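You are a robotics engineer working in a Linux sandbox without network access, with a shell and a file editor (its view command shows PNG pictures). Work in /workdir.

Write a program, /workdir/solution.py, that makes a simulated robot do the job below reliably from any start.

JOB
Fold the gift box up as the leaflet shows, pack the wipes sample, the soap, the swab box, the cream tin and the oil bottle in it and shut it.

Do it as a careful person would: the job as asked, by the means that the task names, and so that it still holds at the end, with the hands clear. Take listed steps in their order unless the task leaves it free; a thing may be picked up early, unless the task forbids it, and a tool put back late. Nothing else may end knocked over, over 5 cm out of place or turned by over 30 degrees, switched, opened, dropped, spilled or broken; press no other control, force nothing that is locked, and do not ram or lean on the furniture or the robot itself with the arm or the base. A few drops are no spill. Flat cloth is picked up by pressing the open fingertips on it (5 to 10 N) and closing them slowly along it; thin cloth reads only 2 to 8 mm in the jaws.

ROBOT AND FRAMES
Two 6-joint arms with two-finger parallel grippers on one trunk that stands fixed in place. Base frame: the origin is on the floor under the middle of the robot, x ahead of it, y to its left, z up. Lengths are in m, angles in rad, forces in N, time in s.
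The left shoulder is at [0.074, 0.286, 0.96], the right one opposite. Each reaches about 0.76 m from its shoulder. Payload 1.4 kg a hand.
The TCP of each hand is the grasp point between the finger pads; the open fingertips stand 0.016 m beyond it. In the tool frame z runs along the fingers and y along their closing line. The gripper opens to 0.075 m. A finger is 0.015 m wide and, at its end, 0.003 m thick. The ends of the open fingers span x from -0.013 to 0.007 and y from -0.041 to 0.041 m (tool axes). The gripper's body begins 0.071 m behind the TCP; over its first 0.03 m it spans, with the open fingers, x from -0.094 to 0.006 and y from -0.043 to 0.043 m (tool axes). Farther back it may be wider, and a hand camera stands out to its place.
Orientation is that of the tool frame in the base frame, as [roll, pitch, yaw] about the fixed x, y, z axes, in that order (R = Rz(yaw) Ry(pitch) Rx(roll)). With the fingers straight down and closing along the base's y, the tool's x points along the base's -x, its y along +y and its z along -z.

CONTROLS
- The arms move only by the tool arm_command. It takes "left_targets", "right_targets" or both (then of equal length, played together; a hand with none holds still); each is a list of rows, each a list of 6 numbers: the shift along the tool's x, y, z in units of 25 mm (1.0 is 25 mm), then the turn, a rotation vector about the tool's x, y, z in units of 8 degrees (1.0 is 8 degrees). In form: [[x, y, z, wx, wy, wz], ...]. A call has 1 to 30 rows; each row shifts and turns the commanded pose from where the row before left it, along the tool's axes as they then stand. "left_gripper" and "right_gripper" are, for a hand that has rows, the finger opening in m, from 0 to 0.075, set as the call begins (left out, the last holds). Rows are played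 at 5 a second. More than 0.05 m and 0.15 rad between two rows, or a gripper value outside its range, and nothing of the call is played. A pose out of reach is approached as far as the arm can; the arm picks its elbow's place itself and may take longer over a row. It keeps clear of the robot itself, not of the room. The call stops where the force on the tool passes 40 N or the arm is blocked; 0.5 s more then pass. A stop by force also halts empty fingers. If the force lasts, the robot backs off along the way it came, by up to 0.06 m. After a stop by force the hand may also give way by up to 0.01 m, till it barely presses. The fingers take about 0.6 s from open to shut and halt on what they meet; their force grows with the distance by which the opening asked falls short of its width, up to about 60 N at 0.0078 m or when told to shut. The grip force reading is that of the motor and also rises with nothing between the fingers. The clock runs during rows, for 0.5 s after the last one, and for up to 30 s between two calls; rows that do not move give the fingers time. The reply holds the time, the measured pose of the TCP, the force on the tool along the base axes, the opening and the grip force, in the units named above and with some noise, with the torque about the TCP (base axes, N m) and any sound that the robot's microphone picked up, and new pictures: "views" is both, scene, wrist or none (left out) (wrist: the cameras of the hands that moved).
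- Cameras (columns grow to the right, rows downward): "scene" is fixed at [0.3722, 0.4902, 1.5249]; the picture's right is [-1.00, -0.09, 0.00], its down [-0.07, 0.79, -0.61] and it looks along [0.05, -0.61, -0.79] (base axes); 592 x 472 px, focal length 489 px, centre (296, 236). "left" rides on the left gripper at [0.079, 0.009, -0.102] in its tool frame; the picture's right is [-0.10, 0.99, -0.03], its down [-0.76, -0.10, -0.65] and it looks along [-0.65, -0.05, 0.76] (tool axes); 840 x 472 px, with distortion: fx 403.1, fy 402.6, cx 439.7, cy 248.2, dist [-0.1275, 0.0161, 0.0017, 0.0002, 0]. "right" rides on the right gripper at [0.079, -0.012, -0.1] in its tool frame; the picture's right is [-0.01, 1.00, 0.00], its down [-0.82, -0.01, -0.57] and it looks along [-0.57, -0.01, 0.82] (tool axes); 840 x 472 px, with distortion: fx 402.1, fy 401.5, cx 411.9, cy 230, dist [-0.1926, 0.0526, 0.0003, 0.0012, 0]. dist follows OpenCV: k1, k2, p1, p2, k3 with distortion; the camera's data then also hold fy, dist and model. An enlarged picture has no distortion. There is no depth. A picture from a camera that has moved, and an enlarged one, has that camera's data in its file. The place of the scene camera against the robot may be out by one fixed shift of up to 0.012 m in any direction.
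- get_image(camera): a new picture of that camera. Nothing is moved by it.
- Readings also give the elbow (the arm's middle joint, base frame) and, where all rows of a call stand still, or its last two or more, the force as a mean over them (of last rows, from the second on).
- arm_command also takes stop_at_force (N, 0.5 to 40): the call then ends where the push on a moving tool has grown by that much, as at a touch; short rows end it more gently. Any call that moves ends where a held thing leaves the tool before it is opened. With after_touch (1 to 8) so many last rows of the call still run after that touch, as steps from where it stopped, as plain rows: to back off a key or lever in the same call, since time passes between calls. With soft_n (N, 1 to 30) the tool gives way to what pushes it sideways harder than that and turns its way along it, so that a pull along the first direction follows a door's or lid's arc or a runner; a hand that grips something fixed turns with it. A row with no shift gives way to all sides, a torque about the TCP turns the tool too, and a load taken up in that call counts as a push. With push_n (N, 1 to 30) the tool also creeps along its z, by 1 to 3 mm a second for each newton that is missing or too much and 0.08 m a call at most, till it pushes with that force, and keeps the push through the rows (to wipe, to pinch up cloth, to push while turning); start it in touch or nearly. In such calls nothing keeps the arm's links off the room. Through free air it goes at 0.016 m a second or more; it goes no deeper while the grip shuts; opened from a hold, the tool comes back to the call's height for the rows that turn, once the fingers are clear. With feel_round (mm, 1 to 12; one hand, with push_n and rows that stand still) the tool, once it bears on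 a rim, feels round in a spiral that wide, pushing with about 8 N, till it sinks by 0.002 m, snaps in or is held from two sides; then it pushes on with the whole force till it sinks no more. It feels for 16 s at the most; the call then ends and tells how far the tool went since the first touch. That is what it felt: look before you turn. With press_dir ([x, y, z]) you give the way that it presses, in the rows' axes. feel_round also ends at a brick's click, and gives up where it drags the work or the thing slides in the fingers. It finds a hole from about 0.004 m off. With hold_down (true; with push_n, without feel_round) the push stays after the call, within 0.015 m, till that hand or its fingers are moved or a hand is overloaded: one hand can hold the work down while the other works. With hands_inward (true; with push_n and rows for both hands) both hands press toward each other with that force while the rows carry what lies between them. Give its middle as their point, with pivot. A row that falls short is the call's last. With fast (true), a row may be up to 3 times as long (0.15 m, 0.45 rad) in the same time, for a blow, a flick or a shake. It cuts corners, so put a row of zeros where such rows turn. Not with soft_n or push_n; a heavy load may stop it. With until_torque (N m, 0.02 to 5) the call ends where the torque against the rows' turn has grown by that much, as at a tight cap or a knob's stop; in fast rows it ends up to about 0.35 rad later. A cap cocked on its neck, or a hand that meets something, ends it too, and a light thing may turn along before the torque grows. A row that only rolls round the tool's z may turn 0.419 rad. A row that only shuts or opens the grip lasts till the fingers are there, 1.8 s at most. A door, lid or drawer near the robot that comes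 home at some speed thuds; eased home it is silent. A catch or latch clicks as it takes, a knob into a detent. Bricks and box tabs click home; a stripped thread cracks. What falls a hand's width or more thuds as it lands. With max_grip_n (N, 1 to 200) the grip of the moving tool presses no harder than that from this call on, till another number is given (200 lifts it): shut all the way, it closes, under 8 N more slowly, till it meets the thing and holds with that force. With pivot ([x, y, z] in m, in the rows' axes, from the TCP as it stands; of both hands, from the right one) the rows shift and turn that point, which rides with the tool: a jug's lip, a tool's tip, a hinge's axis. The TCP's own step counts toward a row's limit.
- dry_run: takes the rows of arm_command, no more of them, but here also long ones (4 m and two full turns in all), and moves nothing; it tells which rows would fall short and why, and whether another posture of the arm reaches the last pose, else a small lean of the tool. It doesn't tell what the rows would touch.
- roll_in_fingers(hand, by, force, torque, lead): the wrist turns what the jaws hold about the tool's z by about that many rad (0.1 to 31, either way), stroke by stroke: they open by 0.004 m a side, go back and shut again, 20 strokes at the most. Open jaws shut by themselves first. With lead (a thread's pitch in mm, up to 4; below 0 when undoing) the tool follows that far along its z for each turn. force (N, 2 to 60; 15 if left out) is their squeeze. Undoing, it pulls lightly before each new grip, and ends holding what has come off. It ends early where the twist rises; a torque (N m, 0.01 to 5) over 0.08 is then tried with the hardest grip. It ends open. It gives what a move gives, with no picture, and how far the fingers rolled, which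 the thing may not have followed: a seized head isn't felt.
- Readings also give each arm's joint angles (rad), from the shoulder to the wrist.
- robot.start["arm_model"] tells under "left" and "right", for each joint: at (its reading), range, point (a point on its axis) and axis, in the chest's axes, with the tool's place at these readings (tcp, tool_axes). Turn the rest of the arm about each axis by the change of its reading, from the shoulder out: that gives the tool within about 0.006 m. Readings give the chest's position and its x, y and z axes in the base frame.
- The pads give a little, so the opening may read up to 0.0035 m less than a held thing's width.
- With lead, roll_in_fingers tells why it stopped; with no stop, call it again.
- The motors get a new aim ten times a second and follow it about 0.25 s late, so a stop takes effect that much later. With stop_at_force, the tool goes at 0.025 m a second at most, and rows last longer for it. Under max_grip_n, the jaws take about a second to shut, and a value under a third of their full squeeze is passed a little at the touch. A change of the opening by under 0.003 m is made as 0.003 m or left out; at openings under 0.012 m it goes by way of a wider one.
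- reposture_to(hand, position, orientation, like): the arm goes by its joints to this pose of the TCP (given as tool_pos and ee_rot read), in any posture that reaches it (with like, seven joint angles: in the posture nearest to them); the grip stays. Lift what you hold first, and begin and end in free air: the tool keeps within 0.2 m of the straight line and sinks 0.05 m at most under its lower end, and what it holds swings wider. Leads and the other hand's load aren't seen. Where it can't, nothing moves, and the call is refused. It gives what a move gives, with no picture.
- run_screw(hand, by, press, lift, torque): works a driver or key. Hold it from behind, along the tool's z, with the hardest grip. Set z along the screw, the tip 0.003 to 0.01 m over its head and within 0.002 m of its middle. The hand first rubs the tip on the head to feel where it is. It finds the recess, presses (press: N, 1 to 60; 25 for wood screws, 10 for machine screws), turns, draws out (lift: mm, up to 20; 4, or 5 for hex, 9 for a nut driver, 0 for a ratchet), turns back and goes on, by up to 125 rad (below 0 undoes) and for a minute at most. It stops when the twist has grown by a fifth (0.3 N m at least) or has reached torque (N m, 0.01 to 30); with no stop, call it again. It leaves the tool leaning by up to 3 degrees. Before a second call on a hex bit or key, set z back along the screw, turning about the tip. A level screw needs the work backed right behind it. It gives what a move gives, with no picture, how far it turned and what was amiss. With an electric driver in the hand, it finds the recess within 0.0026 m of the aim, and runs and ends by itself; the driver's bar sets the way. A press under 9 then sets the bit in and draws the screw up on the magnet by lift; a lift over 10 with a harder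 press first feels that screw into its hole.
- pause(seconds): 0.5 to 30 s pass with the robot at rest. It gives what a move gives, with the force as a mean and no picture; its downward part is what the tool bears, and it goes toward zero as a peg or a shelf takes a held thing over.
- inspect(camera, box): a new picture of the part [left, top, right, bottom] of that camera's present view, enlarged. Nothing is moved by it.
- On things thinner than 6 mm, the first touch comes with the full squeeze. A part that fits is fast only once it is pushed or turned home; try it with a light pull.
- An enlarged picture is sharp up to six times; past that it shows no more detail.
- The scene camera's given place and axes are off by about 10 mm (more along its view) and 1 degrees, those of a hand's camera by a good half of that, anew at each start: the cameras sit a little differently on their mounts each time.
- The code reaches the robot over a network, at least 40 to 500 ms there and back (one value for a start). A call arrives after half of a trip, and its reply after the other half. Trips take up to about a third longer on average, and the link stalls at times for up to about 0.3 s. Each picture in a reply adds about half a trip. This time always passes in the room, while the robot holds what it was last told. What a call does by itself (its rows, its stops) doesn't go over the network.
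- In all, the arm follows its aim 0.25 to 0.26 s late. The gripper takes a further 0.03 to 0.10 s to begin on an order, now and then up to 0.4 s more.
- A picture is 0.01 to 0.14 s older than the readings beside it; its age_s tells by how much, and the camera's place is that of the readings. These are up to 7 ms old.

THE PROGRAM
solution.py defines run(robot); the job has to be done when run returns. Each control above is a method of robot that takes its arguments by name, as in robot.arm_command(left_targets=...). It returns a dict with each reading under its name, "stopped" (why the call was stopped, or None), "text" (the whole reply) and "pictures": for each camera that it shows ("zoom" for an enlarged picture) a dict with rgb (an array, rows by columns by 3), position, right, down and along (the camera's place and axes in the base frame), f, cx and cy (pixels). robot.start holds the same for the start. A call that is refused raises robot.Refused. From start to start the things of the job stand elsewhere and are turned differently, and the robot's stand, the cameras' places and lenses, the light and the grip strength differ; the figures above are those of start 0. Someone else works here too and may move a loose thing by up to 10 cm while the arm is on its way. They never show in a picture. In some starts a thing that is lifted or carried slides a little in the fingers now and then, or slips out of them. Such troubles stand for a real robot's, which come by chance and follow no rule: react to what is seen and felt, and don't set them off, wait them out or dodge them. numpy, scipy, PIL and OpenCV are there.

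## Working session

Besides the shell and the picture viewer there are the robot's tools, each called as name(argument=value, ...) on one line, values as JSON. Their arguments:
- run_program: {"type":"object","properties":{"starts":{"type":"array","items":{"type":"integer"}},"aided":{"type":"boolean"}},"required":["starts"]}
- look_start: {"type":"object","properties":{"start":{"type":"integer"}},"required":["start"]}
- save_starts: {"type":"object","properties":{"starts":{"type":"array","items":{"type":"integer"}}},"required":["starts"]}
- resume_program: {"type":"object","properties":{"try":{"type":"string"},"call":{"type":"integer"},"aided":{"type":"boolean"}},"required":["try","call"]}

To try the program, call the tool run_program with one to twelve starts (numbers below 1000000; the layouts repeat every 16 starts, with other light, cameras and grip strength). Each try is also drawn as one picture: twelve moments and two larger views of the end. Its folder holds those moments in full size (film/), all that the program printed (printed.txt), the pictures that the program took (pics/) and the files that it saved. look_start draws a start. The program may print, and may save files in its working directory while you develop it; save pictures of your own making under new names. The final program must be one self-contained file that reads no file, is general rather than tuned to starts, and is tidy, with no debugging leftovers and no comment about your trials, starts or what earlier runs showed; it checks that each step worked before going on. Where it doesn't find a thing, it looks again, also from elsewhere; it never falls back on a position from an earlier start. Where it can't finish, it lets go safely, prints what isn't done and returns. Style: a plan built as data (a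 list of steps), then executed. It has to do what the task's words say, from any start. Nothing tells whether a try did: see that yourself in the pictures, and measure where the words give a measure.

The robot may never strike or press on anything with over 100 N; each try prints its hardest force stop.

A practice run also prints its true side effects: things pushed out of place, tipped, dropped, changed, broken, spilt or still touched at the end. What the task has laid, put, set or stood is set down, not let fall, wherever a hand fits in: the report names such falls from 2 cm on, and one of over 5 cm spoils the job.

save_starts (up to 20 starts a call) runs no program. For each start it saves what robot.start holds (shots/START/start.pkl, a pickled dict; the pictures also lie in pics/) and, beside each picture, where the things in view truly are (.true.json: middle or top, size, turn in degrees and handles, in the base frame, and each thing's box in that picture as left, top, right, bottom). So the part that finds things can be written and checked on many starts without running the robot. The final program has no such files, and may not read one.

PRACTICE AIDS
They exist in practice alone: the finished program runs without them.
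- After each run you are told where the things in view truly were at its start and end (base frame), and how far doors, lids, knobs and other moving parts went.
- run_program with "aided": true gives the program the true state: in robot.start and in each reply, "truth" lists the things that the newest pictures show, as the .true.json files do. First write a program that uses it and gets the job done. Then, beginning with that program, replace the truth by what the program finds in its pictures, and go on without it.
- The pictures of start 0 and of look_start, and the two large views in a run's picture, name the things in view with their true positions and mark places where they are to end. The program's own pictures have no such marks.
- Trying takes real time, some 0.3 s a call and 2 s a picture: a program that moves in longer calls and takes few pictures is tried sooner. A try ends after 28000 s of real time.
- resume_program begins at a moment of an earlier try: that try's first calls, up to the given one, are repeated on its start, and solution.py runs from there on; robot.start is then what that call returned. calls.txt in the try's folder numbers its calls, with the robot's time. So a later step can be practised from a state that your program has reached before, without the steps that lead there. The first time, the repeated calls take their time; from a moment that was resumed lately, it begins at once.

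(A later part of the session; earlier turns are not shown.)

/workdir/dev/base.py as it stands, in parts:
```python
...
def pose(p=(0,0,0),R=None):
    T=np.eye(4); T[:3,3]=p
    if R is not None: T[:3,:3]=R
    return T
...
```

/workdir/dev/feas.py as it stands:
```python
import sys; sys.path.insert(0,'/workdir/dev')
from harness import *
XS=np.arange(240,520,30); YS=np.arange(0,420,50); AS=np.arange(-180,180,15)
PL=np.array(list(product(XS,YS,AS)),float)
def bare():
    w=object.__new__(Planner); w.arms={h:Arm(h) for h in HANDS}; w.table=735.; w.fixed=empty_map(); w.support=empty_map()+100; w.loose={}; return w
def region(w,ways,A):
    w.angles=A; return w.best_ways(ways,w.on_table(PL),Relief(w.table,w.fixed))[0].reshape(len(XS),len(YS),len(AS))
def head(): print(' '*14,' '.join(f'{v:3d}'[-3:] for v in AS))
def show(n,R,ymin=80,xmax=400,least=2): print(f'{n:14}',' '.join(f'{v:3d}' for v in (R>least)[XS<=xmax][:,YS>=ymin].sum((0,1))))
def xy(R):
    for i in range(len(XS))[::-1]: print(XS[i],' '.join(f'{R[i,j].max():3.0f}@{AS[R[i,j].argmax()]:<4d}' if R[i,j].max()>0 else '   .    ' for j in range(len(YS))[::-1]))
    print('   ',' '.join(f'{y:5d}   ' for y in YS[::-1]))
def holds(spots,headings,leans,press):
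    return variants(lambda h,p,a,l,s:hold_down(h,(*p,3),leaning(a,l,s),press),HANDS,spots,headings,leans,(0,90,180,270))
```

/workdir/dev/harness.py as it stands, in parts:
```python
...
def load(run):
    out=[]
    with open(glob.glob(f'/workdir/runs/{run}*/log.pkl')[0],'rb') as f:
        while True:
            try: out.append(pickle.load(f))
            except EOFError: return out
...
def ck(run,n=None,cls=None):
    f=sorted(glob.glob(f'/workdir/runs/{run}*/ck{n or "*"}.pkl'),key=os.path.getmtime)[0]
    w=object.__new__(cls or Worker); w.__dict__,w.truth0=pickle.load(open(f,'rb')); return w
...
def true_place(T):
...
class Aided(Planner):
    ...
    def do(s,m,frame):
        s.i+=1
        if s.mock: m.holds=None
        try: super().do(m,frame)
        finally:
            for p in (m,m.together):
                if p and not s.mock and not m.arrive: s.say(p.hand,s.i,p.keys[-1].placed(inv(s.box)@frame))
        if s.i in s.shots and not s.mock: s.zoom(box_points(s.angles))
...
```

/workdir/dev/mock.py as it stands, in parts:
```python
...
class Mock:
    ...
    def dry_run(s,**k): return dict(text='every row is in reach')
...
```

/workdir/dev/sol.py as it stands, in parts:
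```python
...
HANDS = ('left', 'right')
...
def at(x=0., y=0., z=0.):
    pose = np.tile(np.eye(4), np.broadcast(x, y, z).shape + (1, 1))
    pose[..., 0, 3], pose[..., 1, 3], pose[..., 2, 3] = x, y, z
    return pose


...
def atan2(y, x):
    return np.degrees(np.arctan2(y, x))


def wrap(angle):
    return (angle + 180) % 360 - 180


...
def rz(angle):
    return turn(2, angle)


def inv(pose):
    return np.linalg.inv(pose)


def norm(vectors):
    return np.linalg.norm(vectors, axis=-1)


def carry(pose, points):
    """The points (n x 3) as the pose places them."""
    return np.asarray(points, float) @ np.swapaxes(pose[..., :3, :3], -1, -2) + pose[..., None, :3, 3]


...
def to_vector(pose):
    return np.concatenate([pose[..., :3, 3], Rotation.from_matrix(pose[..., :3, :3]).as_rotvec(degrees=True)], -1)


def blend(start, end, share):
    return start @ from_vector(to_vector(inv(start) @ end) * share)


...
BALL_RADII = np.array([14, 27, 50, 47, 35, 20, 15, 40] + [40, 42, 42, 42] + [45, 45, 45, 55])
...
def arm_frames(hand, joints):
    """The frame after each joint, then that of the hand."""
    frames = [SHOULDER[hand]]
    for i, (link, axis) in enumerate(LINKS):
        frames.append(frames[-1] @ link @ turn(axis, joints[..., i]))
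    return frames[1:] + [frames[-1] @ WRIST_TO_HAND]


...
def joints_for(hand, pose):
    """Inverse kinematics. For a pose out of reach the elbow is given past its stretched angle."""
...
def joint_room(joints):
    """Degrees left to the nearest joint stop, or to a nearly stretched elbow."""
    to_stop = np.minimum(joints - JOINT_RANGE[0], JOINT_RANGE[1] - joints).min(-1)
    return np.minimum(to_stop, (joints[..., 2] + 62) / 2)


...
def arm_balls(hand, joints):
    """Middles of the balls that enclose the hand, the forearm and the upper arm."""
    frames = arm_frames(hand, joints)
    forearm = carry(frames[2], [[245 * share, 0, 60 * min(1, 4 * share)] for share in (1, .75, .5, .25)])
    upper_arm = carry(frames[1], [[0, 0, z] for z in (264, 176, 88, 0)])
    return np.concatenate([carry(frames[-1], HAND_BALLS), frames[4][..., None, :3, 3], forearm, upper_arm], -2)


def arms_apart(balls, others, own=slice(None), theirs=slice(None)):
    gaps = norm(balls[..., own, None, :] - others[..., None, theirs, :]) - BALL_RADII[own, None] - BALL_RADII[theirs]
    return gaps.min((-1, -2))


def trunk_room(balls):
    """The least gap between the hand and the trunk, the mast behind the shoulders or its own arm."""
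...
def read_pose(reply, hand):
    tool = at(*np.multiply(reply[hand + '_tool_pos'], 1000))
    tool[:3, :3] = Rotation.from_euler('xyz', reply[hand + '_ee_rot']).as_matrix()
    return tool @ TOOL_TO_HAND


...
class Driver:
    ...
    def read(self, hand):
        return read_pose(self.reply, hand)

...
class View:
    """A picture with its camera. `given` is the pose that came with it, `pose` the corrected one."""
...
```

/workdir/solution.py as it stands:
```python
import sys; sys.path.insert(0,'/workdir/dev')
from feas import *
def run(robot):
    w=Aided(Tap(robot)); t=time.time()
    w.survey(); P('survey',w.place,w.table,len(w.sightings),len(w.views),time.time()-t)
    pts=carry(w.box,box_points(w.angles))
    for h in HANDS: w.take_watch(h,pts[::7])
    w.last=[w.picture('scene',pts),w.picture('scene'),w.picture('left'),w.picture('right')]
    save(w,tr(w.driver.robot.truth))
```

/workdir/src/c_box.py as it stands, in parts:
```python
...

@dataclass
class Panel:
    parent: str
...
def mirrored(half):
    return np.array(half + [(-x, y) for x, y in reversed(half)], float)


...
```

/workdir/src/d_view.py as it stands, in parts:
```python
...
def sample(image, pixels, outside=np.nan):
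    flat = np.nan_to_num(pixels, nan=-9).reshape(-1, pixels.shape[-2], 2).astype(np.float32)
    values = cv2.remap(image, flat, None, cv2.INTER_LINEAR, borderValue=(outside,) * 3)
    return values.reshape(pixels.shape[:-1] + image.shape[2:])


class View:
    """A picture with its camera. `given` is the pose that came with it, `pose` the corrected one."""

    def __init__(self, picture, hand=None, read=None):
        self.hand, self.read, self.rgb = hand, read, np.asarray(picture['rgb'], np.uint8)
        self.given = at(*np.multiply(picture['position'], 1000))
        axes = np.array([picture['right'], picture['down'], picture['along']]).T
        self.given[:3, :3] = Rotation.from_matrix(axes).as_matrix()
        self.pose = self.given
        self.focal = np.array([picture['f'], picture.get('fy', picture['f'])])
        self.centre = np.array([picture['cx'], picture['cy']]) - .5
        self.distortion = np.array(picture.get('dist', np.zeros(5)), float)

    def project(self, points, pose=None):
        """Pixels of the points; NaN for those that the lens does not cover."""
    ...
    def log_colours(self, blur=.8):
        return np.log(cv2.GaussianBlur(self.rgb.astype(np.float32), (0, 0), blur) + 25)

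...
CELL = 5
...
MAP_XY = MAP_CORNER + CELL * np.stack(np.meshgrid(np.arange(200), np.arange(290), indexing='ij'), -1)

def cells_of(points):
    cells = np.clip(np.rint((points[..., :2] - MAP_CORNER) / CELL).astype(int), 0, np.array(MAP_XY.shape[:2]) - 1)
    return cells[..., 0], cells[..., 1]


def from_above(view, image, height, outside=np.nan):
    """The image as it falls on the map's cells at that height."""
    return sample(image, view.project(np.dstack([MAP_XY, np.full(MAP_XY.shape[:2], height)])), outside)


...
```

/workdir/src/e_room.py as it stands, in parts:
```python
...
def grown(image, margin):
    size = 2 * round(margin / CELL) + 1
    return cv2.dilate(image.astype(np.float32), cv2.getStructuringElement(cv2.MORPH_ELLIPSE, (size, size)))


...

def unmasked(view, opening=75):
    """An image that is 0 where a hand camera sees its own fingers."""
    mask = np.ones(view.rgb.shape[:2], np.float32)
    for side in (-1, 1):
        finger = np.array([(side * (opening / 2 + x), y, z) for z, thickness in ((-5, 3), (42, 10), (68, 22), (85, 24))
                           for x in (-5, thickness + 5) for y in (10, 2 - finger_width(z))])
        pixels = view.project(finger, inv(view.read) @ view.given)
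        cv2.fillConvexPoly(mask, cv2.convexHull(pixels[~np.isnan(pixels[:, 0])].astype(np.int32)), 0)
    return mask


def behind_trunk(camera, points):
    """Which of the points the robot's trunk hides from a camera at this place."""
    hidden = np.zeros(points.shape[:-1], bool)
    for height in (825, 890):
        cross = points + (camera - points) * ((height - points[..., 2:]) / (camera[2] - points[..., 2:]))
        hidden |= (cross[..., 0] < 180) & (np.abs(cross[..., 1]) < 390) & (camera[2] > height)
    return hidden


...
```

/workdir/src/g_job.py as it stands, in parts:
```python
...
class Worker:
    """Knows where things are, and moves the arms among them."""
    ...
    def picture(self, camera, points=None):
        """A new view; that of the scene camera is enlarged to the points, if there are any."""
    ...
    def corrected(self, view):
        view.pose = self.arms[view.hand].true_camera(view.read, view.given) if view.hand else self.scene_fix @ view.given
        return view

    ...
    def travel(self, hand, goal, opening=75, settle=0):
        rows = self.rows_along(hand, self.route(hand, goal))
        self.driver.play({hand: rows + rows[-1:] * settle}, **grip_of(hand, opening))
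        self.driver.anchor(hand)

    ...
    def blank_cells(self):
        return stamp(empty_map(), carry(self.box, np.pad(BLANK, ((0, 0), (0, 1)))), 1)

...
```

View /tmp/a.png

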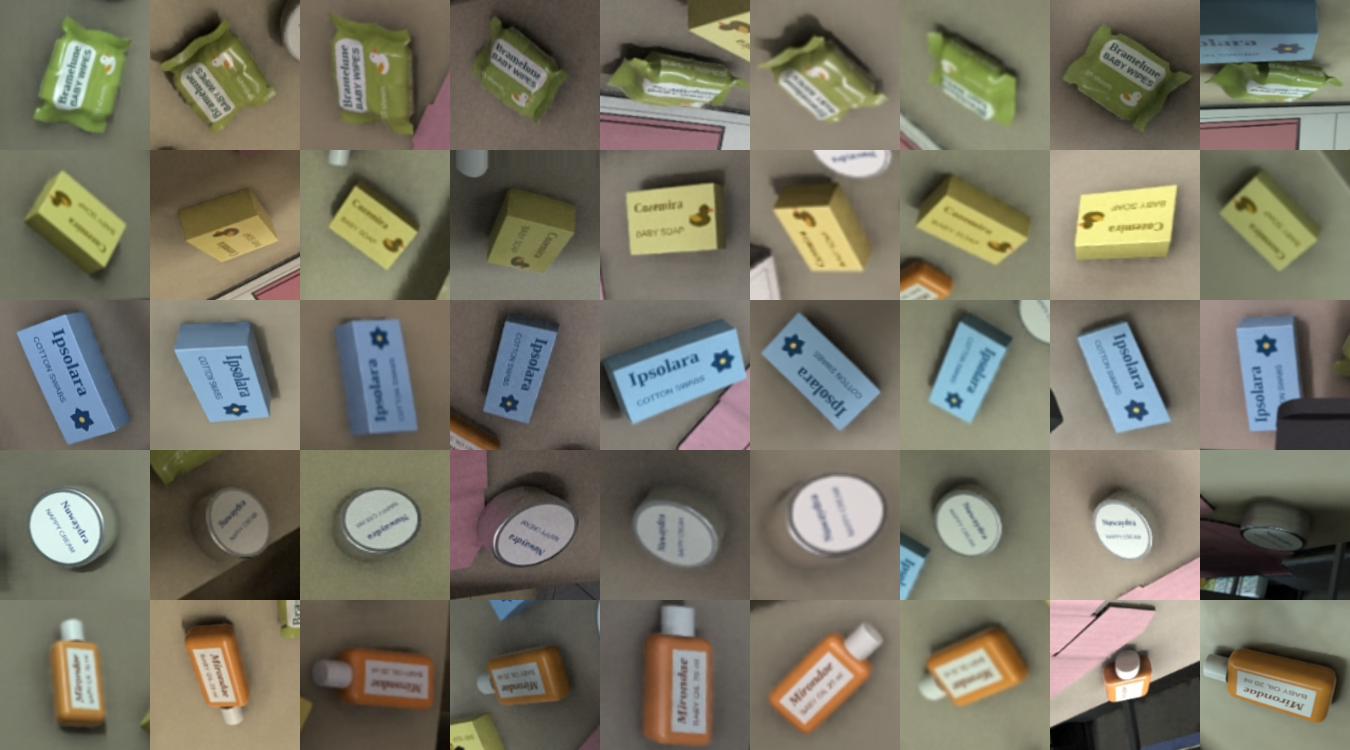

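```bash
cd /workdir && python - <<'E'
import re
s=open('src/c_box.py').read()
s=s[:s.index('@dataclass\nclass Gift')].rstrip()+'\n'
open('src/c_box.py','w').write(s)

s=open('src/d_view.py').read()
s=s.replace('''    """A picture with its camera. `given` is the pose that came with it, `pose` the corrected one."""

    def __init__(self, picture, hand=None, read=None):
        self.hand, self.read, self.rgb = hand, read, np.asarray(picture['rgb'], np.uint8)
''','''    """A picture with its camera. `given` is the pose that came with it, `pose` the corrected one."""

    def __init__(self, picture, hand=None, read=None, opening=75):
        self.hand, self.read, self.opening = hand, read, opening
        self.rgb, self.cast = np.asarray(picture['rgb'], np.uint8), np.zeros(3, np.float32)
''')
s=s.replace('''def from_above(view, image, height, outside=np.nan):
    """The image as it falls on the map's cells at that height."""
    return sample(image, view.project(np.dstack([MAP_XY, np.full(MAP_XY.shape[:2], height)])), outside)
''','''def from_above(view, image, height, grid=MAP_XY):
    """The image as it falls on a grid's cells at that height."""
    return sample(image, view.project(np.dstack([grid, np.full(grid.shape[:2], height)])))


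def best_match(votes, grid, outline, yaws, rim):
    """The x, y and yaw at which an outline has high votes inside and low ones on a rim round it, and how well."""
    cell = grid[1, 0, 0] - grid[0, 0, 0]
    half, best = int((norm(outline).max() + rim) / cell) + 2, (np.zeros(3), 0)
    for yaw in yaws:
        corners = np.rint(8 * (outline @ rz(yaw)[:2, :2].T / cell + half)).astype(np.int32)
        inside = cv2.fillPoly(np.zeros((2 * half + 1,) * 2, np.float32), [corners[:, ::-1]], 1, shift=3)
        around = cv2.dilate(inside, disc(rim / cell)) - inside
        stencil = cv2.blur(inside / inside.sum() - around / around.sum(), (3, 3)) / 2
        match = cv2.filter2D(np.float32(votes), -1, stencil, borderType=cv2.BORDER_CONSTANT)
        if match.max() > best[1]:
            best = np.r_[grid.reshape(-1, 2)[match.argmax()], yaw].astype(float), match.max()
    return best
''')
s=s.replace('''def cells_of(points):''','''def disc(radius):
    return cv2.getStructuringElement(cv2.MORPH_ELLIPSE, (2 * round(radius) + 1,) * 2)


def cells_of(points):''')
open('src/d_view.py','w').write(s)

s=open('src/e_room.py').read()
s=s.replace('''    size = 2 * round(margin / CELL) + 1
    return cv2.dilate(image.astype(np.float32), cv2.getStructuringElement(cv2.MORPH_ELLIPSE, (size, size)))''','''    return cv2.dilate(image.astype(np.float32), disc(margin / CELL))''')
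s=s.replace('''def unmasked(view, opening=75):''','''def unmasked(view):''').replace('''    for side in (-1, 1):
        finger = np.array([(side * (opening / 2 + x)''','''    for side in (-1, 1) if view.hand else ():
        finger = np.array([(side * (view.opening / 2 + x)''')
s=s.replace('''def behind_trunk(''','''def tints(view, blur=.8):
    """An image of red less green, green less blue and brightness, free of the camera's cast; NaN on its own fingers."""
    image = view.log_colours(blur) @ np.float32([[1, 0, 1 / 3], [-1, 1, 1 / 3], [0, -1, 1 / 3]]) - view.cast
    image[unmasked(view) == 0] = np.nan
    return image


def behind_trunk(''')
open('src/e_room.py','w').write(s)

open('src/eg_gifts.py','w').write('''# ---------------------------------------------------------------- the gifts

@dataclass
class Gift:
    """`slot` is its x, y and yaw in the box, and `tint` its colour, or None if its top is white."""
    size: tuple
    slot: tuple
    tint: tuple
    outline: np.ndarray = None

    def __post_init__(self):
        if self.outline is None:
            self.outline = mirrored([(1, -1), (1, 1)]) * self.size[:2] / 2

    @property
    def points(self):
        return np.array([(x, y, z) for z in (0, self.size[2]) for x, y in self.outline])

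    @property
    def round(self):
        return self.size[0] == self.size[1]

    def gap(self, points):
        """How far these points, given in its own frame, are from it."""
        return norm(np.maximum(np.abs(points) - np.multiply(self.size, [.5, .5, 1]), 0))


GIFTS = {
    'wipes sample': Gift((72, 52, 22), (-76, 4, 90), (-.06, .44)),
    'soap': Gift((60, 40, 20), (-8, -20, 0), (.08, .45)),
    'swab box': Gift((70, 34, 18), (-5, 32, 0), (-.24, -.16)),
    'cream tin': Gift((48, 48, 18), (74, 27, 90), None, rz(np.arange(0, 360, 20))[:, :2, 0] * 22),
    'oil bottle': Gift((76, 34, 18), (68, -23, 0), (.38, .42), mirrored([(17, -38), (17, 22), (8, 24), (8, 38)])[::-1, ::-1]),
}
CARD_AND_TABLE_TINT = np.array([.145, .025])


def colour_cast(views, table, blank):
    """What one camera adds to every tint, judged by the card and the table."""
    seen = np.array([from_above(view, tints(view) + view.cast, table) for view in views])
    card, rim = (np.nanmedian(seen[:, cells].reshape(-1, 3), 0) for cells in (blank > 0, grown(blank, 45) > grown(blank, 15)))
    return np.float32([*np.nan_to_num((card + rim)[:2] / 2 - CARD_AND_TABLE_TINT), 0])


def gift_votes(gift, seen, cell):
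    """For the tints on a grid: up to 1 where they look like the gift, down to -1 where they do not."""
    strength, light = norm(seen[..., :2]), seen[..., 2]
    white = np.clip((.11 - strength) / .04, -1, 1)
    if gift.tint is None:
        filled = np.nan_to_num(light, nan=9)
        surroundings = cv2.morphologyEx(filled, cv2.MORPH_OPEN, np.ones((int(30 / cell) * 2 + 1,) * 2))
        return np.minimum(white, np.clip((light - surroundings - .17) / .08, -1, 1))
    off_hue = np.abs(wrap(atan2(seen[..., 1], seen[..., 0]) - atan2(gift.tint[1], gift.tint[0])))
    own = np.maximum(np.clip((strength / norm(gift.tint) - .55) / .2, -1, 1.1) - off_hue / 30, -1)
    return np.where(cv2.dilate(np.uint8(own > .5), disc(16 / cell)), np.maximum(own, .7 * white), own)


def spot_gift(gift, images, height, grid, yaws):
    """The place on the grid where the (view, tints) best show the gift, and how well they do."""
    total, weights = 0, .03
    for view, image in images:
        levels = [gift.size[2]] if gift.tint is None else [6, gift.size[2] - 4]
        votes = np.min([gift_votes(gift, from_above(view, image, height + z, grid), grid[1, 0, 0] - grid[0, 0, 0]) for z in levels], 0)
        points = np.dstack([grid, np.full(votes.shape, height + 10)])
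        distance = norm(points - view.pose[:3, 3])
        weight = ((view.pose[2, 3] - height) / distance) ** 3 * np.minimum(view.focal[0] / distance, 1.5)
        weight *= ~np.isnan(votes) & ~behind_trunk(view.pose[:3, 3], points)
        total, weights = total + np.nan_to_num(votes) * weight, weights + weight
    return best_match(total / weights, grid, gift.outline, [0] if gift.round else yaws, 8)


def grid_round(place, reach, cell):
    steps = np.arange(-reach, reach + 1, cell)
    return place[:2] + np.stack(np.meshgrid(steps, steps, indexing='ij'), -1)


def find_gift(gift, images, height, grid=MAP_XY):
    rough, _ = spot_gift(gift, images, height, grid, range(0, 360, 20))
    return spot_gift(gift, images, height, grid_round(rough, 66, 1.5), range(-180, 180, 3))
''')
E
dev/build; cat > /tmp/g.py <<'E'
import sys; sys.path.insert(0,'/workdir/dev')
from harness import *
np.set_printoptions(precision=2)
for r in sys.argv[1:] or [f'067_start{i}' for i in range(7)]+['032_start11','032_start9']:
    w=ck(r,cls=Aided); T=w.truth0; w.fix=at(*w.place[:2])@rz(w.place[2])@inv(true_place(T)); t=time.time()
    for v in w.views: v.opening=75; v.cast=np.zeros(3,np.float32); w.corrected(v)
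    for h in HANDS:
        vs=[v for v in w.views if v.hand==h]; c=colour_cast(vs,w.table,w.blank_cells())
        for v in vs: v.cast=c
    ims=[(v,tints(v)) for v in w.views]; out=[]
    for n,g in GIFTS.items():
        c=np.array(T[n]['centre'])*1000; F=w.fix@at(c[0],c[1])@rz(T[n]['yaw'])
        p,s=find_gift(g,ims,w.table); e=carry(inv(F),[[*p[:2],0]])[0]; a=wrap(2*(p[2]-atan2(F[1,0],F[0,0])))/2*(not g.round)
        out.append(f'{e[0]:5.0f}{e[1]:5.0f}{a:4.0f} {s:.2f}')
    print(r[4:],' |'.join(out),f'{time.time()-t:.0f}s')
E
python /tmp/g.py
```

```text
start0   -23 -186  54 0.40 |    0   -0   2 0.43 |  -18    2  87 0.32 |    0    0  -0 0.59 |    2    2   1 0.41 4s
start1  -120  193  69 0.43 |    0   -1   2 0.54 |   -2    2   0 0.39 |    1    1   0 0.65 |   -1    1   0 0.38 4s
start2     2   -2  -2 0.45 |    0   -1  -4 0.60 |    2    0  -4 0.32 |   -1    2   0 0.72 |   -1    0   2 0.31 3s
start3    67  -87  -6 0.36 |    1    1   1 0.44 |  -18   -2 -86 0.35 |    1   -1  -0 0.57 |   -0    1  -1 0.31 3s
start4     0  100 -27 0.42 |    1   -1  -1 0.55 |    1    2  -3 0.31 | -233 -764  -0 0.57 |    0   -1   0 0.42 3s
start5    56   74 -26 0.42 |   -2   -0   2 0.52 |    2    0   1 0.35 |   -0    2  -0 0.67 |    2   -0   1 0.36 3s
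start6   105 -145  -7 0.40 |   -3   -0  -0 0.51 |   17    0 -88 0.34 |   -2    1   0 0.63 | -107  -21 -73 0.30 3s
start11     2   -2   2 0.41 |    0    2   1 0.55 |   -9   -5 -36 0.30 |  420 -488   0 0.61 |   11    5 -60 0.26 3s
start9     1    2   4 0.41 |    2    1   0 0.50 |   -1   -1   3 0.41 |   -1    0  -0 0.74 |    1    1  -1 0.42 3s
```

```bash
cd /workdir && cat > /tmp/a.py <<'E'
import sys; sys.path.insert(0,'/workdir/dev')
from harness import *
np.set_printoptions(precision=2)
R={}
for r in [f'067_start{i}' for i in range(7)]+['032_start11','032_start9']:
    w=ck(r,cls=Aided); T=w.truth0; w.fix=at(*w.place[:2])@rz(w.place[2])@inv(true_place(T))
    for v in w.views: v.opening=75; v.cast=np.zeros(3,np.float32); w.corrected(v)
    cs=[]
    for h in HANDS:
        vs=[v for v in w.views if v.hand==h]; c=colour_cast(vs,w.table,w.blank_cells()); cs.append(c[:2])
        for v in vs: v.cast=c
    out=[]
    for n,g in GIFTS.items():
        c=np.array(T[n]['centre'])*1000; F=at(z=w.table)@w.fix@at(c[0],c[1])@rz(T[n]['yaw'])
        pts=np.array(list(product(np.linspace(-.35,.35,9),np.linspace(-.4,.4,9),[.8])))*g.size
        q=np.concatenate([sample(tints(v),v.project(carry(F,pts))) for v in w.views])[:,:2]; q=q[~np.isnan(q[:,0])]
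        s=norm(q); q=np.median(q[s>=np.percentile(s,50)] if g.tint else q,0); out.append(f'{atan2(q[1],q[0]):4.0f} {norm(q):.2f}')
    print(r[4:],*cs,' |'.join(out))
E
python /tmp/a.py
```

```text
start0 [-0.01 -0.04] [-0.08  0.02]   99 0.47 |  83 0.49 |-136 0.28 |-156 0.01 |  51 0.47
start1 [-0.01  0.  ] [0.05 0.06]   98 0.43 |  82 0.45 |-152 0.29 | 108 0.02 |  57 0.47
start2 [ 0.05 -0.01] [-0.05  0.06]   98 0.46 |  82 0.49 |-139 0.29 |-106 0.02 |  46 0.42
start3 [-0.04 -0.04] [ 0.04 -0.03]  103 0.50 |  86 0.47 |-146 0.32 | 155 0.02 |  56 0.46
start4 [-0.03 -0.08] [-0.02 -0.04]   96 0.42 |  83 0.42 |-157 0.29 | 113 0.04 |  44 0.42
start5 [ 0.03 -0.02] [ 0.02 -0.02]   95 0.42 |  80 0.45 |-150 0.26 |  92 0.02 |  48 0.54
start6 [ 0.03 -0.01] [-0.04  0.04]   99 0.46 |  79 0.47 |-147 0.28 | 119 0.03 |  52 0.51
start11 [ 0.03 -0.03] [-0.03  0.01]   99 0.49 |  83 0.44 |-141 0.24 |  72 0.01 |  46 0.37
start9 [ 0.05 -0.08] [-0.07  0.01]   97 0.41 |  84 0.42 |-149 0.30 |  93 0.05 |  49 0.40
```

```bash
cd /workdir && python - <<'E'
s=open('src/eg_gifts.py').read()
s=s.replace("white = np.clip((.11 - strength) / .04, -1, 1)","white = np.clip((.075 - strength) / .035, -1, 1)")
s=s.replace('''    off_hue = np.abs(wrap(atan2(seen[..., 1], seen[..., 0]) - atan2(gift.tint[1], gift.tint[0])))
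    own = np.maximum(np.clip((strength / norm(gift.tint) - .55) / .2, -1, 1.1) - off_hue / 30, -1)
''','''    along, across = np.moveaxis(seen[..., :2] @ rz(atan2(*gift.tint[::-1]))[:2, :2], -1, 0)
    own = np.clip(np.minimum((along / norm(gift.tint) - .5) / .2, 1.1) - (across / .1) ** 2, -1, 1)
''')
s=s.replace("(-.06, .44)","(-.065, .44)").replace("(.08, .45)","(.06, .45)").replace("(.38, .42)","(.3, .36)")
open('src/eg_gifts.py','w').write(s)
E
dev/build; python /tmp/g.py
```

```text
start0    -1   -2   3 0.43 |    0   -0   2 0.44 |    2    1   3 0.43 |    0    0  -0 0.60 |    2    0  -2 0.46 3s
start1    -1    0  -3 0.41 |    0   -1   2 0.53 |   -2    1   0 0.55 |   -1   -1   0 0.69 |   -1    0   0 0.33 3s
start2     0   -2  -2 0.47 |    0   -1  -4 0.60 |   -0   -1  -4 0.44 |   -1    2   0 0.69 |   -1   -0  -1 0.35 3s
start3    -6   -0  -0 0.38 |    2    2   1 0.52 |   -0   -1   1 0.52 |   -0   -1  -0 0.64 |   -0    1  -1 0.30 3s
start4    -2    4  -3 0.32 |    1    1  -1 0.57 |    2    3   0 0.49 |    2   -2  -0 0.56 |   -1   -0   0 0.41 3s
start5     1    0   1 0.44 |   -3    0   8 0.47 |    1    2   1 0.57 |   -0    2  -0 0.75 |    2   -0   1 0.45 3s
start6     0   -7   2 0.39 |   -3   -2  -0 0.53 |    1   -3   2 0.50 |   -2    1   0 0.62 |  -17   -4   2 0.26 4s
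start11    -0   -3   2 0.45 |    0    2   1 0.56 |    1   -2   0 0.49 |    4    0   0 0.67 |   -2    1   0 0.35 3s
start9     1    2   4 0.38 |    2    1   0 0.48 |    1    1   0 0.54 |   -1    0  -0 0.67 |    0    0  -1 0.35 3s
```

```bash
cd /workdir && cat > /tmp/a.py <<'E'
import sys; sys.path.insert(0,'/workdir/dev')
from harness import *
V=[]; bm=sol.best_match
def spy(votes,grid,*a):
    if len(grid)<100: V.append(cv2.resize(np.uint8(np.clip(votes*127+128,0,255)),(140,140)))
    return bm(votes,grid,*a)
sol.best_match=spy
sys.argv[1:]=['067_start0','067_start3','067_start6']
exec(open('/tmp/g.py').read())
cv2.imwrite('/tmp/a.png',np.vstack([np.hstack(V[i:i+5]) for i in range(0,15,5)]))
E
python /tmp/a.py >/dev/null
```

```text
(no output)
```

View /tmp/a.png

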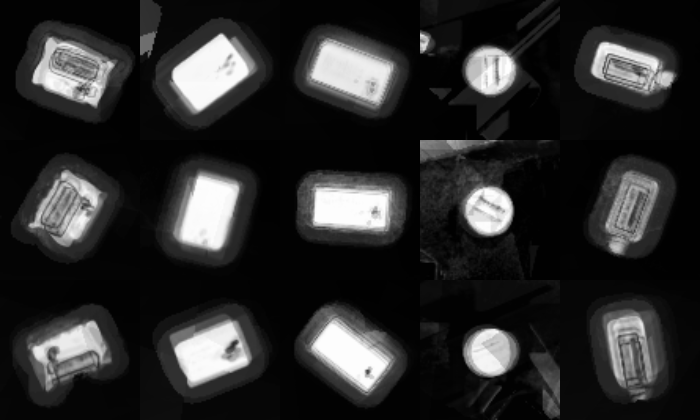

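```bash
cd /workdir && python - <<'E'
s=open('src/eg_gifts.py').read()
a=s.index('def gift_votes'); b=s.index('def spot_gift')
s=s[:a]+'''def gift_votes(gift, seen, cell):
    """For the tints on a grid: up to 1 where they look like the gift, down to -1 where they do not."""
    tint, light = np.nan_to_num(seen[..., :2]), np.nan_to_num(seen[..., 2], nan=9)
    white = np.clip((.075 - norm(tint)) / .035, -1, 1)
    if gift.tint is None:
        surroundings = cv2.morphologyEx(light, cv2.MORPH_OPEN, np.ones((int(30 / cell) * 2 + 1,) * 2))
        votes = np.minimum(white, np.clip((light - surroundings - .17) / .08, -1, 1))
    else:
        along, across = np.moveaxis(tint @ rz(atan2(*gift.tint[::-1]))[:2, :2], -1, 0)
        votes = np.clip(np.minimum((along / norm(gift.tint) - .5) / .2, 1.1) - (across / .1) ** 2, -1, 1)
        votes = np.where(cv2.dilate(np.uint8(votes > .5), disc(16 / cell)), np.maximum(votes, white), votes)
    votes = cv2.morphologyEx(np.where(light < 9, votes, -1), cv2.MORPH_CLOSE, disc(5 / cell))
    return np.where(light < 9, votes, np.nan)


'''+s[b:]
open('src/eg_gifts.py','w').write(s)
E
dev/build; python /tmp/g.py
```

```text
start0    -1   -2  -6 0.69 |    0   -0   8 0.51 |    2   -5   3 0.45 |    0    0  -0 0.64 |    1    0  -2 0.77 4s
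start1    -1    0  -3 0.72 |    0   -1   2 0.60 |   -2    1   0 0.69 |   -1   -1   0 0.70 |   -1    0   0 0.71 3s
start2     0   -2  -2 0.75 |    0   -1  -4 0.67 |   -1    1  -4 0.50 |   -1    2   0 0.72 |   -1   -0  -1 0.62 3s
start3    -3    1   3 0.63 |    2    2   1 0.60 |   -1   -3   1 0.46 |   -0   -1  -0 0.66 |   -0    1  -1 0.65 3s
start4    -1    3  -3 0.53 |    1    1  -1 0.67 |    1    1  -3 0.54 |    2   -2  -0 0.59 |    0   -1   0 0.68 3s
start5     1    0   1 0.70 |   -1    1   8 0.55 |    1    2   4 0.63 |   -0    2  -0 0.76 |    0   -1   1 0.77 3s
start6     1   -5   5 0.57 |   -3   -2  -0 0.65 |    2   -4   2 0.49 |   -2    1   0 0.63 |   -3   -4   2 0.53 3s
start11    -1   -3  -4 0.69 |    1    1   1 0.66 |   -0   -4   0 0.56 |  420 -487   0 0.71 |   -2    2   0 0.60 3s
start9    -0    2  -5 0.64 |    2    1   0 0.55 |    1    1   3 0.61 |   -1    0  -0 0.71 |    0    0  -1 0.73 3s
```

```bash
cd /workdir && python - <<'E'
s=open('src/eg_gifts.py').read()
s=s.replace('''    white = np.clip((.075 - norm(tint)) / .035, -1, 1)
    if gift.tint is None:
        surroundings = cv2.morphologyEx(light, cv2.MORPH_OPEN, np.ones((int(30 / cell) * 2 + 1,) * 2))
        votes = np.minimum(white, np.clip((light - surroundings - .17) / .08, -1, 1))
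    else:
''','''    surroundings = cv2.morphologyEx(light, cv2.MORPH_OPEN, np.ones((int(30 / cell) * 2 + 1,) * 2))
    votes = white = np.clip(np.minimum((.1 - norm(tint)) / .035, (light - surroundings - .17) / .08), -1, 1)
    if gift.tint:
''')
open('src/eg_gifts.py','w').write(s)
E
dev/build; python /tmp/g.py
```

```text
start0    -1   -2  -6 0.65 |   -1   -2   2 0.48 |    2    0   3 0.57 |    0    0  -0 0.61 |    0   -0  -2 0.71 3s
start1    -1    0  -3 0.70 |    0   -1   2 0.59 |   -2    1   0 0.66 |    1    1   0 0.65 |   -1    0   0 0.71 3s
start2     0   -2  -2 0.74 |    0   -1  -4 0.63 |   -0   -1  -4 0.58 |   -1    2   0 0.72 |   -1   -0   2 0.58 3s
start3    -6    1 -12 0.60 |    2    2   1 0.58 |   -0   -1   1 0.66 |    1   -1  -0 0.56 |   -0    1  -1 0.59 3s
start4    -1    4  -3 0.61 |    1    1  -1 0.65 |    2    3   0 0.62 | -233 -764  -0 0.58 |    0   -1   0 0.73 3s
start5     1    0  -5 0.70 |   -1    1   8 0.54 |    1    2   1 0.75 |   -0    2  -0 0.70 |    2   -0   1 0.72 3s
start6     0   -3  -4 0.55 |   -3   -2  -0 0.62 |    0   -2   2 0.64 |   -2    1   0 0.62 |   -1   -3   2 0.52 3s
start11    -1   -3  -4 0.68 |    1    1   1 0.66 |    2   -2   0 0.62 |  420 -487   0 0.70 |   -2    1   0 0.60 3s
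start9    -0    2  -5 0.67 |    2    1   0 0.51 |   -0    2   0 0.66 |   -1    0  -0 0.75 |    0    0  -1 0.74 3s
```

```bash
cd /workdir && ls runs/067_start0 runs/066_start11; cat runs/067_start0/printed.txt | head; grep -il "someone\|slip" runs/*/*.txt | head; python - <<'E'
import sys; sys.path.insert(0,'/workdir/dev')
from harness import *
for n in sorted(map(int,os.listdir('/workdir/shots'))):
    s=pickle.load(open(f'/workdir/shots/{n}/start.pkl','rb')); v=View(s['pictures']['scene']); print(n,v.given[:3,3].round(),v.focal[0].round(),end=' ; ')
E
```

```text
runs/066_start11:
calls.txt
ck500.pkl
ck524.pkl
film
film.png
log.pkl
out.txt
pics
printed.txt
solution.py

runs/067_start0:
calls.txt
ck63.pkl
film
film.png
log.pkl
out.txt
pics
printed.txt
solution.py
0 [ 372.  490. 1525.] 489.0 ; 1 [ -23.  730. 1319.] 582.0 ; 2 [ 276. -632. 1548.] 648.0 ; 3 [  91. -874. 1576.] 648.0 ; 4 [ 175. -222. 1838.] 648.0 ; 5 [ -71. -318. 1682.] 648.0 ; 6 [  84.  816. 1336.] 486.0 ; 7 [  84. 1031. 1576.] 648.0 ; 8 [ 257.  994. 1539.] 648.0 ; 9 [ 481. -447. 1331.] 648.0 ; 10 [ 330.  538. 1509.] 466.0 ; 11 [  99.  794. 1314.] 585.0 ; 12 [ 158.  845. 1408.] 545.0 ; 13 [ 100.  854. 1346.] 648.0 ; 14 [ 259. -596. 1616.] 648.0 ; 15 [ 334.  764. 1381.] 486.0 ; 16 [ 422.  628. 1342.] 514.0 ; 17 [-406. 1218. 1755.] 648.0 ; 20 [-220.  940. 1688.] 648.0 ; 25 [ 660. -570. 1436.] 640.0 ; 29 [ 300. -658. 1368.] 648.0 ; 32 [ 235.  641. 1347.] 570.0 ; 41 [ 453. -461. 1318.] 648.0 ; 57 [ 100.  130. 1719.] 596.0 ; 
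```

```bash
cd /workdir && sed -i 's/\[6, gift.size\[2\] - 4\]/[4, gift.size[2] - 2]/' src/eg_gifts.py && python - <<'E'
import sys; sys.path.insert(0,'/workdir/dev')
from harness import *
L=load('067_start7'); r=L[-1]['r']; print(r['stopped'],[k for k in r if 'hand' in k or 'arm' in k]); print(r['text'][-500:])
q={h:joints_for(h,read_pose(r,h)) for h in HANDS}; B={h:arm_balls(h,q[h]) for h in HANDS}
G=norm(B['left'][:,None]-B['right'][None])-BALL_RADII[:,None]-BALL_RADII; i=np.dstack(np.unravel_index(np.argsort(G.ravel())[:5],G.shape))[0]; print([(a,b,G[a,b].round()) for a,b in i.tolist()])
print(L[-1]['kw'].keys(), len(list(L[-1]['kw'].values())[0]))
b=pickle.load(open(glob.glob('runs/014*/body.pkl')[0],'rb')); print(len(b)); print([x for x in b if 'short' in str(x) or 'row' in str(x)][:1])
E
grep -n "dry_run" -B8 -A8 runs/014*/solution.py | head -50
```

```text
None ['right hand out of reach, approached as far as the arm can']
0.8, 0.7]
right_torque: [-0.02, -0.03, -0.02]
right_opening: 0.075
right_grip_force: 0.1
right_joint angles: [1.108, 0.192, 0.0, 1.422, 1.103, 2.302, 0.97]
right_elbow: [0.091, -0.2371, 1.2189]
right hand out of reach, approached as far as the arm can: row 30 (row 30: the arm would meet the other arm; short by 0.019 m and 0.035 rad)
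right joints allow a turn about the tool's z of: [1.047, 0.0]
chest position: [-0.0002, 0.0001, 0.96]
chest axes: [[1.0, 0.0, 0.0], [0.0, 1.0, 0.0], [0.0, 0.0, 1.0]]
[(9, 2, np.float64(38.0)), (10, 2, np.float64(51.0)), (10, 3, np.float64(54.0)), (9, 3, np.float64(54.0)), (8, 2, np.float64(54.0))]
dict_keys(['right_targets', 'right_gripper', 'max_grip_n']) 30
330
[('left', array([[-0. , -0.7,  0.7,  0.3],
       [-0.9, -0.2, -0.2,  0.4],
       [ 0.3, -0.7, -0.7,  0.7],
       [ 0. ,  0. ,  0. ,  1. ]]), array([-1. ,  0.7,  2.6, -0.4,  0.7,  0.8]), 'every row is in reach')]
30-      while len(out)<(300 if sg==1 else 330):
31-        R=rv(np.r_[rng.normal(0,.5,2),0])@rz(rng.uniform(-180,180))@DOWN
32-        T=pose([rng.uniform(.12,.36),sg*rng.uniform(-.15,.55),rng.uniform(.73,.9)],R)
33-        q,e=K.ik(T,[.5,.5,1.2,1,1.57,0])
34-        if e>1e-3: continue
35-        A=b.cmd[h]; rows=[]
36-        for G in (pose([.36,sg*.3,.95],DOWN),T):
37-            Dl=inv(A)@G; A=G; rows.append([float(x) for x in np.r_[Dl[:3,3]/0.025,np.degrees(logR(Dl[:3,:3]))/8]])
38:        out.append((h,T,q,robot.dry_run(**{h+'_targets':rows})['text']))
39-    pickle.dump(out,open('body.pkl','wb'))
```

```bash
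cd /workdir && dev/build && cat > solution.py <<'E'
import sys; sys.path.insert(0,'/workdir/dev')
from feas import *
def run(robot):
    w=Worker(robot); d=w.driver; rng=np.random.default_rng(1); out=[]
    def pick(h,n):
        x,y,z,way,lean,roll=rng.uniform([230,-120,800,-180,0,-180],[450,120,1000,180,45,180],(n,6)).T
        T=at(x,y,z)@rz(way)@ry(lean)@rz(roll); q=joints_for(h,T); k=(joint_room(q)>4)&(trunk_room(arm_balls(h,q))>20); return T[k],q[k]
    w.travel('right',PARKED['right'])
    for k in range(14):
        T,q=pick('left',200); q=q[T[:,2,3]>850][0]; w.travel('left',q,settle=2); ql=joints_for('left',d.read('left')); B=arm_balls('left',ql)
        T,q=pick('right',6000); g=arms_apart(arm_balls('right',q),B); n=0
        for Ti,qi,gi in zip(T,q,g):
            if not -25<gi<65: continue
            A=d.commanded['right']; path=joints_for('right',np.array([at(*(A[:3,3]*(1-s)+Ti[:3,3]*s))@blend(at(*-A[:3,3])@A,at(*-Ti[:3,3])@Ti,s) for s in np.linspace(0,1,20)]))
            if joint_room(path).min()<2 or arms_apart(arm_balls('right',path),B).min()<gi-1: continue
            tools=np.array([A,Ti])@inv(TOOL_TO_HAND); row=(to_vector(inv(tools[0])@tools[1])/[25,25,25,8,8,8]).tolist()
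            out.append((ql,qi,robot.dry_run(right_targets=[row])['text'])); n+=1
            if n>=70: break
    pickle.dump(out,open('arms.pkl','wb'))
E
```

```text
(no output)
```

run_program(starts=[3], aided=true)

```text
start 3: the program ran to its end; ended at 186 s after 983 calls; force stops 0; side effects: none; picture: runs/068_start3/film.png
truly, at the start (base frame, m): gift box middle [0.291, 0.141, 0.743], turned -73.0 degrees; wipes sample middle [0.474, -0.17, 0.753], turned 150.0 degrees; gift box inside top [0.293, 0.142, 0.745], turned -73.0 degrees; soap middle [0.458, -0.061, 0.752], turned -16.0 degrees; swab box middle [0.32, -0.143, 0.751], turned 86.0 degrees; cream tin middle [0.258, -0.06, 0.753], turned 62.0 degrees; oil bottle middle [0.362, -0.076, 0.751], turned -20.0 degrees; gift box right front ear middle [0.247, -0.023, 0.743], turned to -0.0 degrees (shut 90.0, open 0.0); gift box right side middle [0.333, 0.003, 0.743], turned to -0.0 degrees (shut 90.0, open 0.0); gift box back wall middle [0.374, 0.166, 0.743], turned to -0.0 degrees (shut 90.0, open 0.0); gift box front wall middle [0.208, 0.116, 0.743], turned to -0.0 degrees (shut 90.0, open 0.0); gift box wall top middle [0.183, 0.109, 0.743], turned to -0.0 degrees (shut 90.0, open 0.0); gift box inner wall middle [0.159, 0.101, 0.743], turned to -0.0 degrees (shut 90.0, open 0.0); gift box right back ear middle [0.415, 0.028, 0.743], turned to 0.0 degrees (shut 90.0, open 0.0); gift box left side middle [0.25, 0.279, 0.743], turned to 0.0 degrees (shut 90.0, open 0.0); gift box lid middle [0.452, 0.19, 0.743], turned to -0.0 degrees (shut 90.0, open 0.0)
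truly, at the end (base frame, m): gift box middle [0.291, 0.141, 0.743], turned -73.0 degrees; wipes sample middle [0.474, -0.17, 0.753], turned 150.0 degrees; gift box inside top [0.293, 0.142, 0.745], turned -73.0 degrees; soap middle [0.458, -0.061, 0.752], turned -16.0 degrees; swab box middle [0.32, -0.143, 0.751], turned 86.0 degrees; cream tin middle [0.258, -0.06, 0.753], turned 62.0 degrees; oil bottle middle [0.362, -0.076, 0.751], turned -20.0 degrees; gift box front wall middle [0.208, 0.116, 0.743], turned to -0.0 degrees (shut 90.0, open 0.0); gift box wall top middle [0.183, 0.109, 0.743], turned to -0.0 degrees (shut 90.0, open 0.0); gift box inner wall middle [0.159, 0.101, 0.743], turned to -0.0 degrees (shut 90.0, open 0.0); gift box right front ear middle [0.247, -0.023, 0.743], turned to -0.0 degrees (shut 90.0, open 0.0); gift box right side middle [0.333, 0.003, 0.743], turned to -0.0 degrees (shut 90.0, open 0.0); gift box back wall middle [0.374, 0.166, 0.743], turned to -0.0 degrees (shut 90.0, open 0.0); gift box right back ear middle [0.415, 0.028, 0.743], turned to 0.0 degrees (shut 90.0, open 0.0); gift box left side middle [0.25, 0.279, 0.743], turned to 0.0 degrees (shut 90.0, open 0.0); gift box lid middle [0.452, 0.19, 0.743], turned to -0.0 degrees (shut 90.0, open 0.0)
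truly, parts that move: gift box right front ear turns from 90 (shut) to 0 (open) degrees: -0 at the start, -0 to -0 on the way, -0 at the end; gift box right side turns from 90 (shut) to 0 (open) degrees: -0 at the start, -0 to -0 on the way, -0 at the end; gift box back wall turns from 90 (shut) to 0 (open) degrees: -0 at the start, -0 to -0 on the way, -0 at the end; gift box front wall turns from 90 (shut) to 0 (open) degrees: -0 at the start, -0 to -0 on the way, -0 at the end; gift box wall top turns from 90 (shut) to 0 (open) degrees: -0 at the start, -0 to -0 on the way, -0 at the end; gift box inner wall turns from 90 (shut) to 0 (open) degrees: -0 at the start, -0 to -0 on the way, -0 at the end; gift box right back ear turns from 90 (shut) to 0 (open) degrees: 0 at the start, 0 to 0 on the way, 0 at the end; gift box left side turns from 90 (shut) to 0 (open) degrees: 0 at the start, 0 to 0 on the way, 0 at the end
```

```bash
cd /workdir && cat > /tmp/a.py <<'E'
import sys; sys.path.insert(0,'/workdir/dev')
from harness import *
from collections import Counter
from scipy.optimize import minimize
D=pickle.load(open('runs/068_start3/arms.pkl','rb')); print(Counter(re.sub(r'[\d.]+','',t)[:70] for _,_,t in D).most_common(5))
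D=[d for d in D if 'other arm' in d[2] or 'every row' in d[2]]
ql,qr=[np.array([d[i] for d in D]) for i in (0,1)]; y=np.array(['other arm' in d[2] for d in D])
A,B=arm_balls('left',ql),arm_balls('right',qr); G=norm(A[:,:,None]-B[:,None])-BALL_RADII[:,None]-BALL_RADII; g=G.min((1,2))
for lo in range(-25,65,10): k=(g>lo)&(g<lo+10); print(lo,k.sum(),y[k].sum(),end=' | ')
print()
for i in np.nonzero(y&(g>12))[0]: print(np.unravel_index(G[i].argmin(),G[i].shape)[0],np.unravel_index(G[i].argmin(),G[i].shape)[1],g[i].round(),end='; ')
E
python /tmp/a.py
```

```text
[('right hand would fall short: row  (row : the arm would meet the other ', 493), ('every row is in reach', 464), ("right hand would fall short: row  (row : the arm would meet the robot'", 11)]
-25 159 132 | -15 149 113 | -5 140 91 | 5 131 64 | 15 116 48 | 25 88 26 | 35 72 14 | 45 54 5 | 55 48 0 | 
2 0 38.0; 2 3 23.0; 3 2 19.0; 2 3 27.0; 8 3 21.0; 2 2 13.0; 7 2 47.0; 8 7 18.0; 8 5 35.0; 8 3 18.0; 5 2 40.0; 7 2 49.0; 8 9 25.0; 7 2 25.0; 8 9 27.0; 3 2 23.0; 2 2 31.0; 6 2 26.0; 1 5 22.0; 0 2 23.0; 0 5 19.0; 7 10 17.0; 2 7 12.0; 2 7 16.0; 0 6 14.0; 2 5 34.0; 3 5 19.0; 2 5 25.0; 3 9 32.0; 1 3 16.0; 7 10 45.0; 7 5 21.0; 2 7 29.0; 5 7 17.0; 7 5 15.0; 2 0 19.0; 2 0 12.0; 3 0 16.0; 2 0 20.0; 7 2 28.0; 2 2 13.0; 2 3 14.0; 2 2 32.0; 2 3 23.0; 7 2 25.0; 3 2 36.0; 2 7 42.0; 7 2 20.0; 3 2 28.0; 2 3 36.0; 3 2 43.0; 3 0 23.0; 7 2 30.0; 7 2 21.0; 8 2 26.0; 8 5 20.0; 7 2 12.0; 3 5 13.0; 5 3 26.0; 0 3 16.0; 5 6 19.0; 5 5 16.0; 0 3 24.0; 6 2 13.0; 0 3 18.0; 5 2 22.0; 3 9 17.0; 3 8 27.0; 7 2 20.0; 2 7 28.0; 3 9 22.0; 3 8 28.0; 3 2 28.0; 2 3 44.0; 3 2 42.0; 3 2 26.0; 7 2 24.0; 12 8 13.0; 7 2 32.0; 2 2 14.0; 7 2 12.0; 9 3 35.0; 7 2 31.0; 11 8 17.0; 3 0 50.0; 3 2 19.0; 10 7 16.0; 2 3 33.0; 8 9 50.0; 5 7 27.0; 6 2 39.0; 8 9 45.0; 8 8 13.0;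 7 9 18.0; 2 7 13.0; 8 8 27.0; 2 0 29.0; 8 7 14.0; 8 9 16.0; 3 2 39.0; 2 2 22.0; 7 2 23.0; 3 2 20.0; 7 7 13.0; 7 5 42.0; 8 5 18.0; 6 5 35.0; 8 9 19.0; 3 5 22.0; 
```

```bash
cd /workdir && cat > /tmp/a.py <<'E'
import sys; sys.path.insert(0,'/workdir/dev')
from harness import *
from scipy.optimize import minimize
D=pickle.load(open('runs/068_start3/arms.pkl','rb'))
D=[d for d in D if 'other arm' in d[2] or 'every row' in d[2]]
ql,qr=[np.array([d[i] for d in D]) for i in (0,1)]; y=np.array(['other arm' in d[2] for d in D])*2.-1
S=[(6,-38,0,6,14),(6,38,0,6,14),(6,-38,-20,41,27),(6,38,-20,41,27),(6,0,-44,81,50),(6,0,-44,116,47),(6,0,-44,156,35),(6,0,85,124,20),(6,0,40,124,15),(4,0,0,0,40),(3,37,0,0,35),(3,74,0,40,30),(3,74,0,-40,30)]+[(2,245*s,0,60,42) for s in (1,.85,.7,.5,.25)]+[(1,0,0,264,45),(1,0,0,176,45)]
fi=[s[0] for s in S]; x0=np.array([s[1:] for s in S],float)
FA,FB=[np.stack([arm_frames(h,q)[i] for i in fi],1) for h,q in (('left',ql),('right',qr))]
def f(x,tau,full=False):
    x=x.reshape(-1,4); A,B=[np.einsum('nkij,kj->nki',F[...,:3,:3],x[:,:3])+F[...,:3,3] for F in (FA,FB)]
    d=A[:,:,None]-B[:,None]; n=norm(d); G=n-x[:,3,None]-x[:,3]; m=G.min((1,2)); e=np.exp(-(G-m[:,None,None])/tau); s=e.sum((1,2)); g=m-tau*np.log(s)
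    if full: return m
    z=y*g/4; L=np.logaddexp(0,z); c=y/4/(1+np.exp(-z))/(1+L/3); W=e/s[:,None,None]*c[:,None,None]; U=d/n[...,None]*W[...,None]
    gr=np.c_[np.einsum('nkij,nki->kj',FA[...,:3,:3],U.sum(2))-np.einsum('nkij,nki->kj',FB[...,:3,:3],U.sum(1)),-W.sum((0,1))-W.sum((0,2))]
    return (3*np.log1p(L/3)).sum()+((x-x0)**2).sum()/2/15**2,(gr+(x-x0)/15**2).ravel()
x=x0.ravel()
for tau in (6,3,1): x=minimize(f,x,args=(tau,),jac=True,method='L-BFGS-B',options=dict(maxiter=200)).x
for i,r in zip(fi,x.reshape(-1,4)): print(i,r.round())
g=f(x,1,True)
for lo in range(-25,35,10): k=(g>lo)&(g<lo+10); print(lo,k.sum(),(y[k]>0).sum(),end=' | ')
E
python /tmp/a.py
```

```text
6 [-32. -36.   8.   4.]
6 [49. 27.  7. -2.]
6 [-49.  -9.  52.   2.]
6 [ 47. -25.  50.   9.]
6 [ 36. -77.  83.  22.]
6 [ 22. -32. 124.  31.]
6 [  5. -56. 149.  31.]
6 [ -2.  94. 144.   7.]
6 [ 11.  49. 128.  16.]
4 [ 2.  1. -2. 26.]
3 [40.  4.  0. 40.]
3 [66.  6. 55. 42.]
3 [100.  -8. -47.  32.]
2 [249.  -2.  57.  50.]
2 [210.  -1.  71.  49.]
2 [165.   6.  68.  41.]
2 [121.  -0.  63.  36.]
2 [57. 12. 51. 51.]
1 [  6.  -3. 264.  52.]
1 [ -0.  -0. 176.  45.]
-25 106 106 | -15 102 98 | -5 97 44 | 5 128 10 | 15 103 3 | 25 74 1 | 
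```

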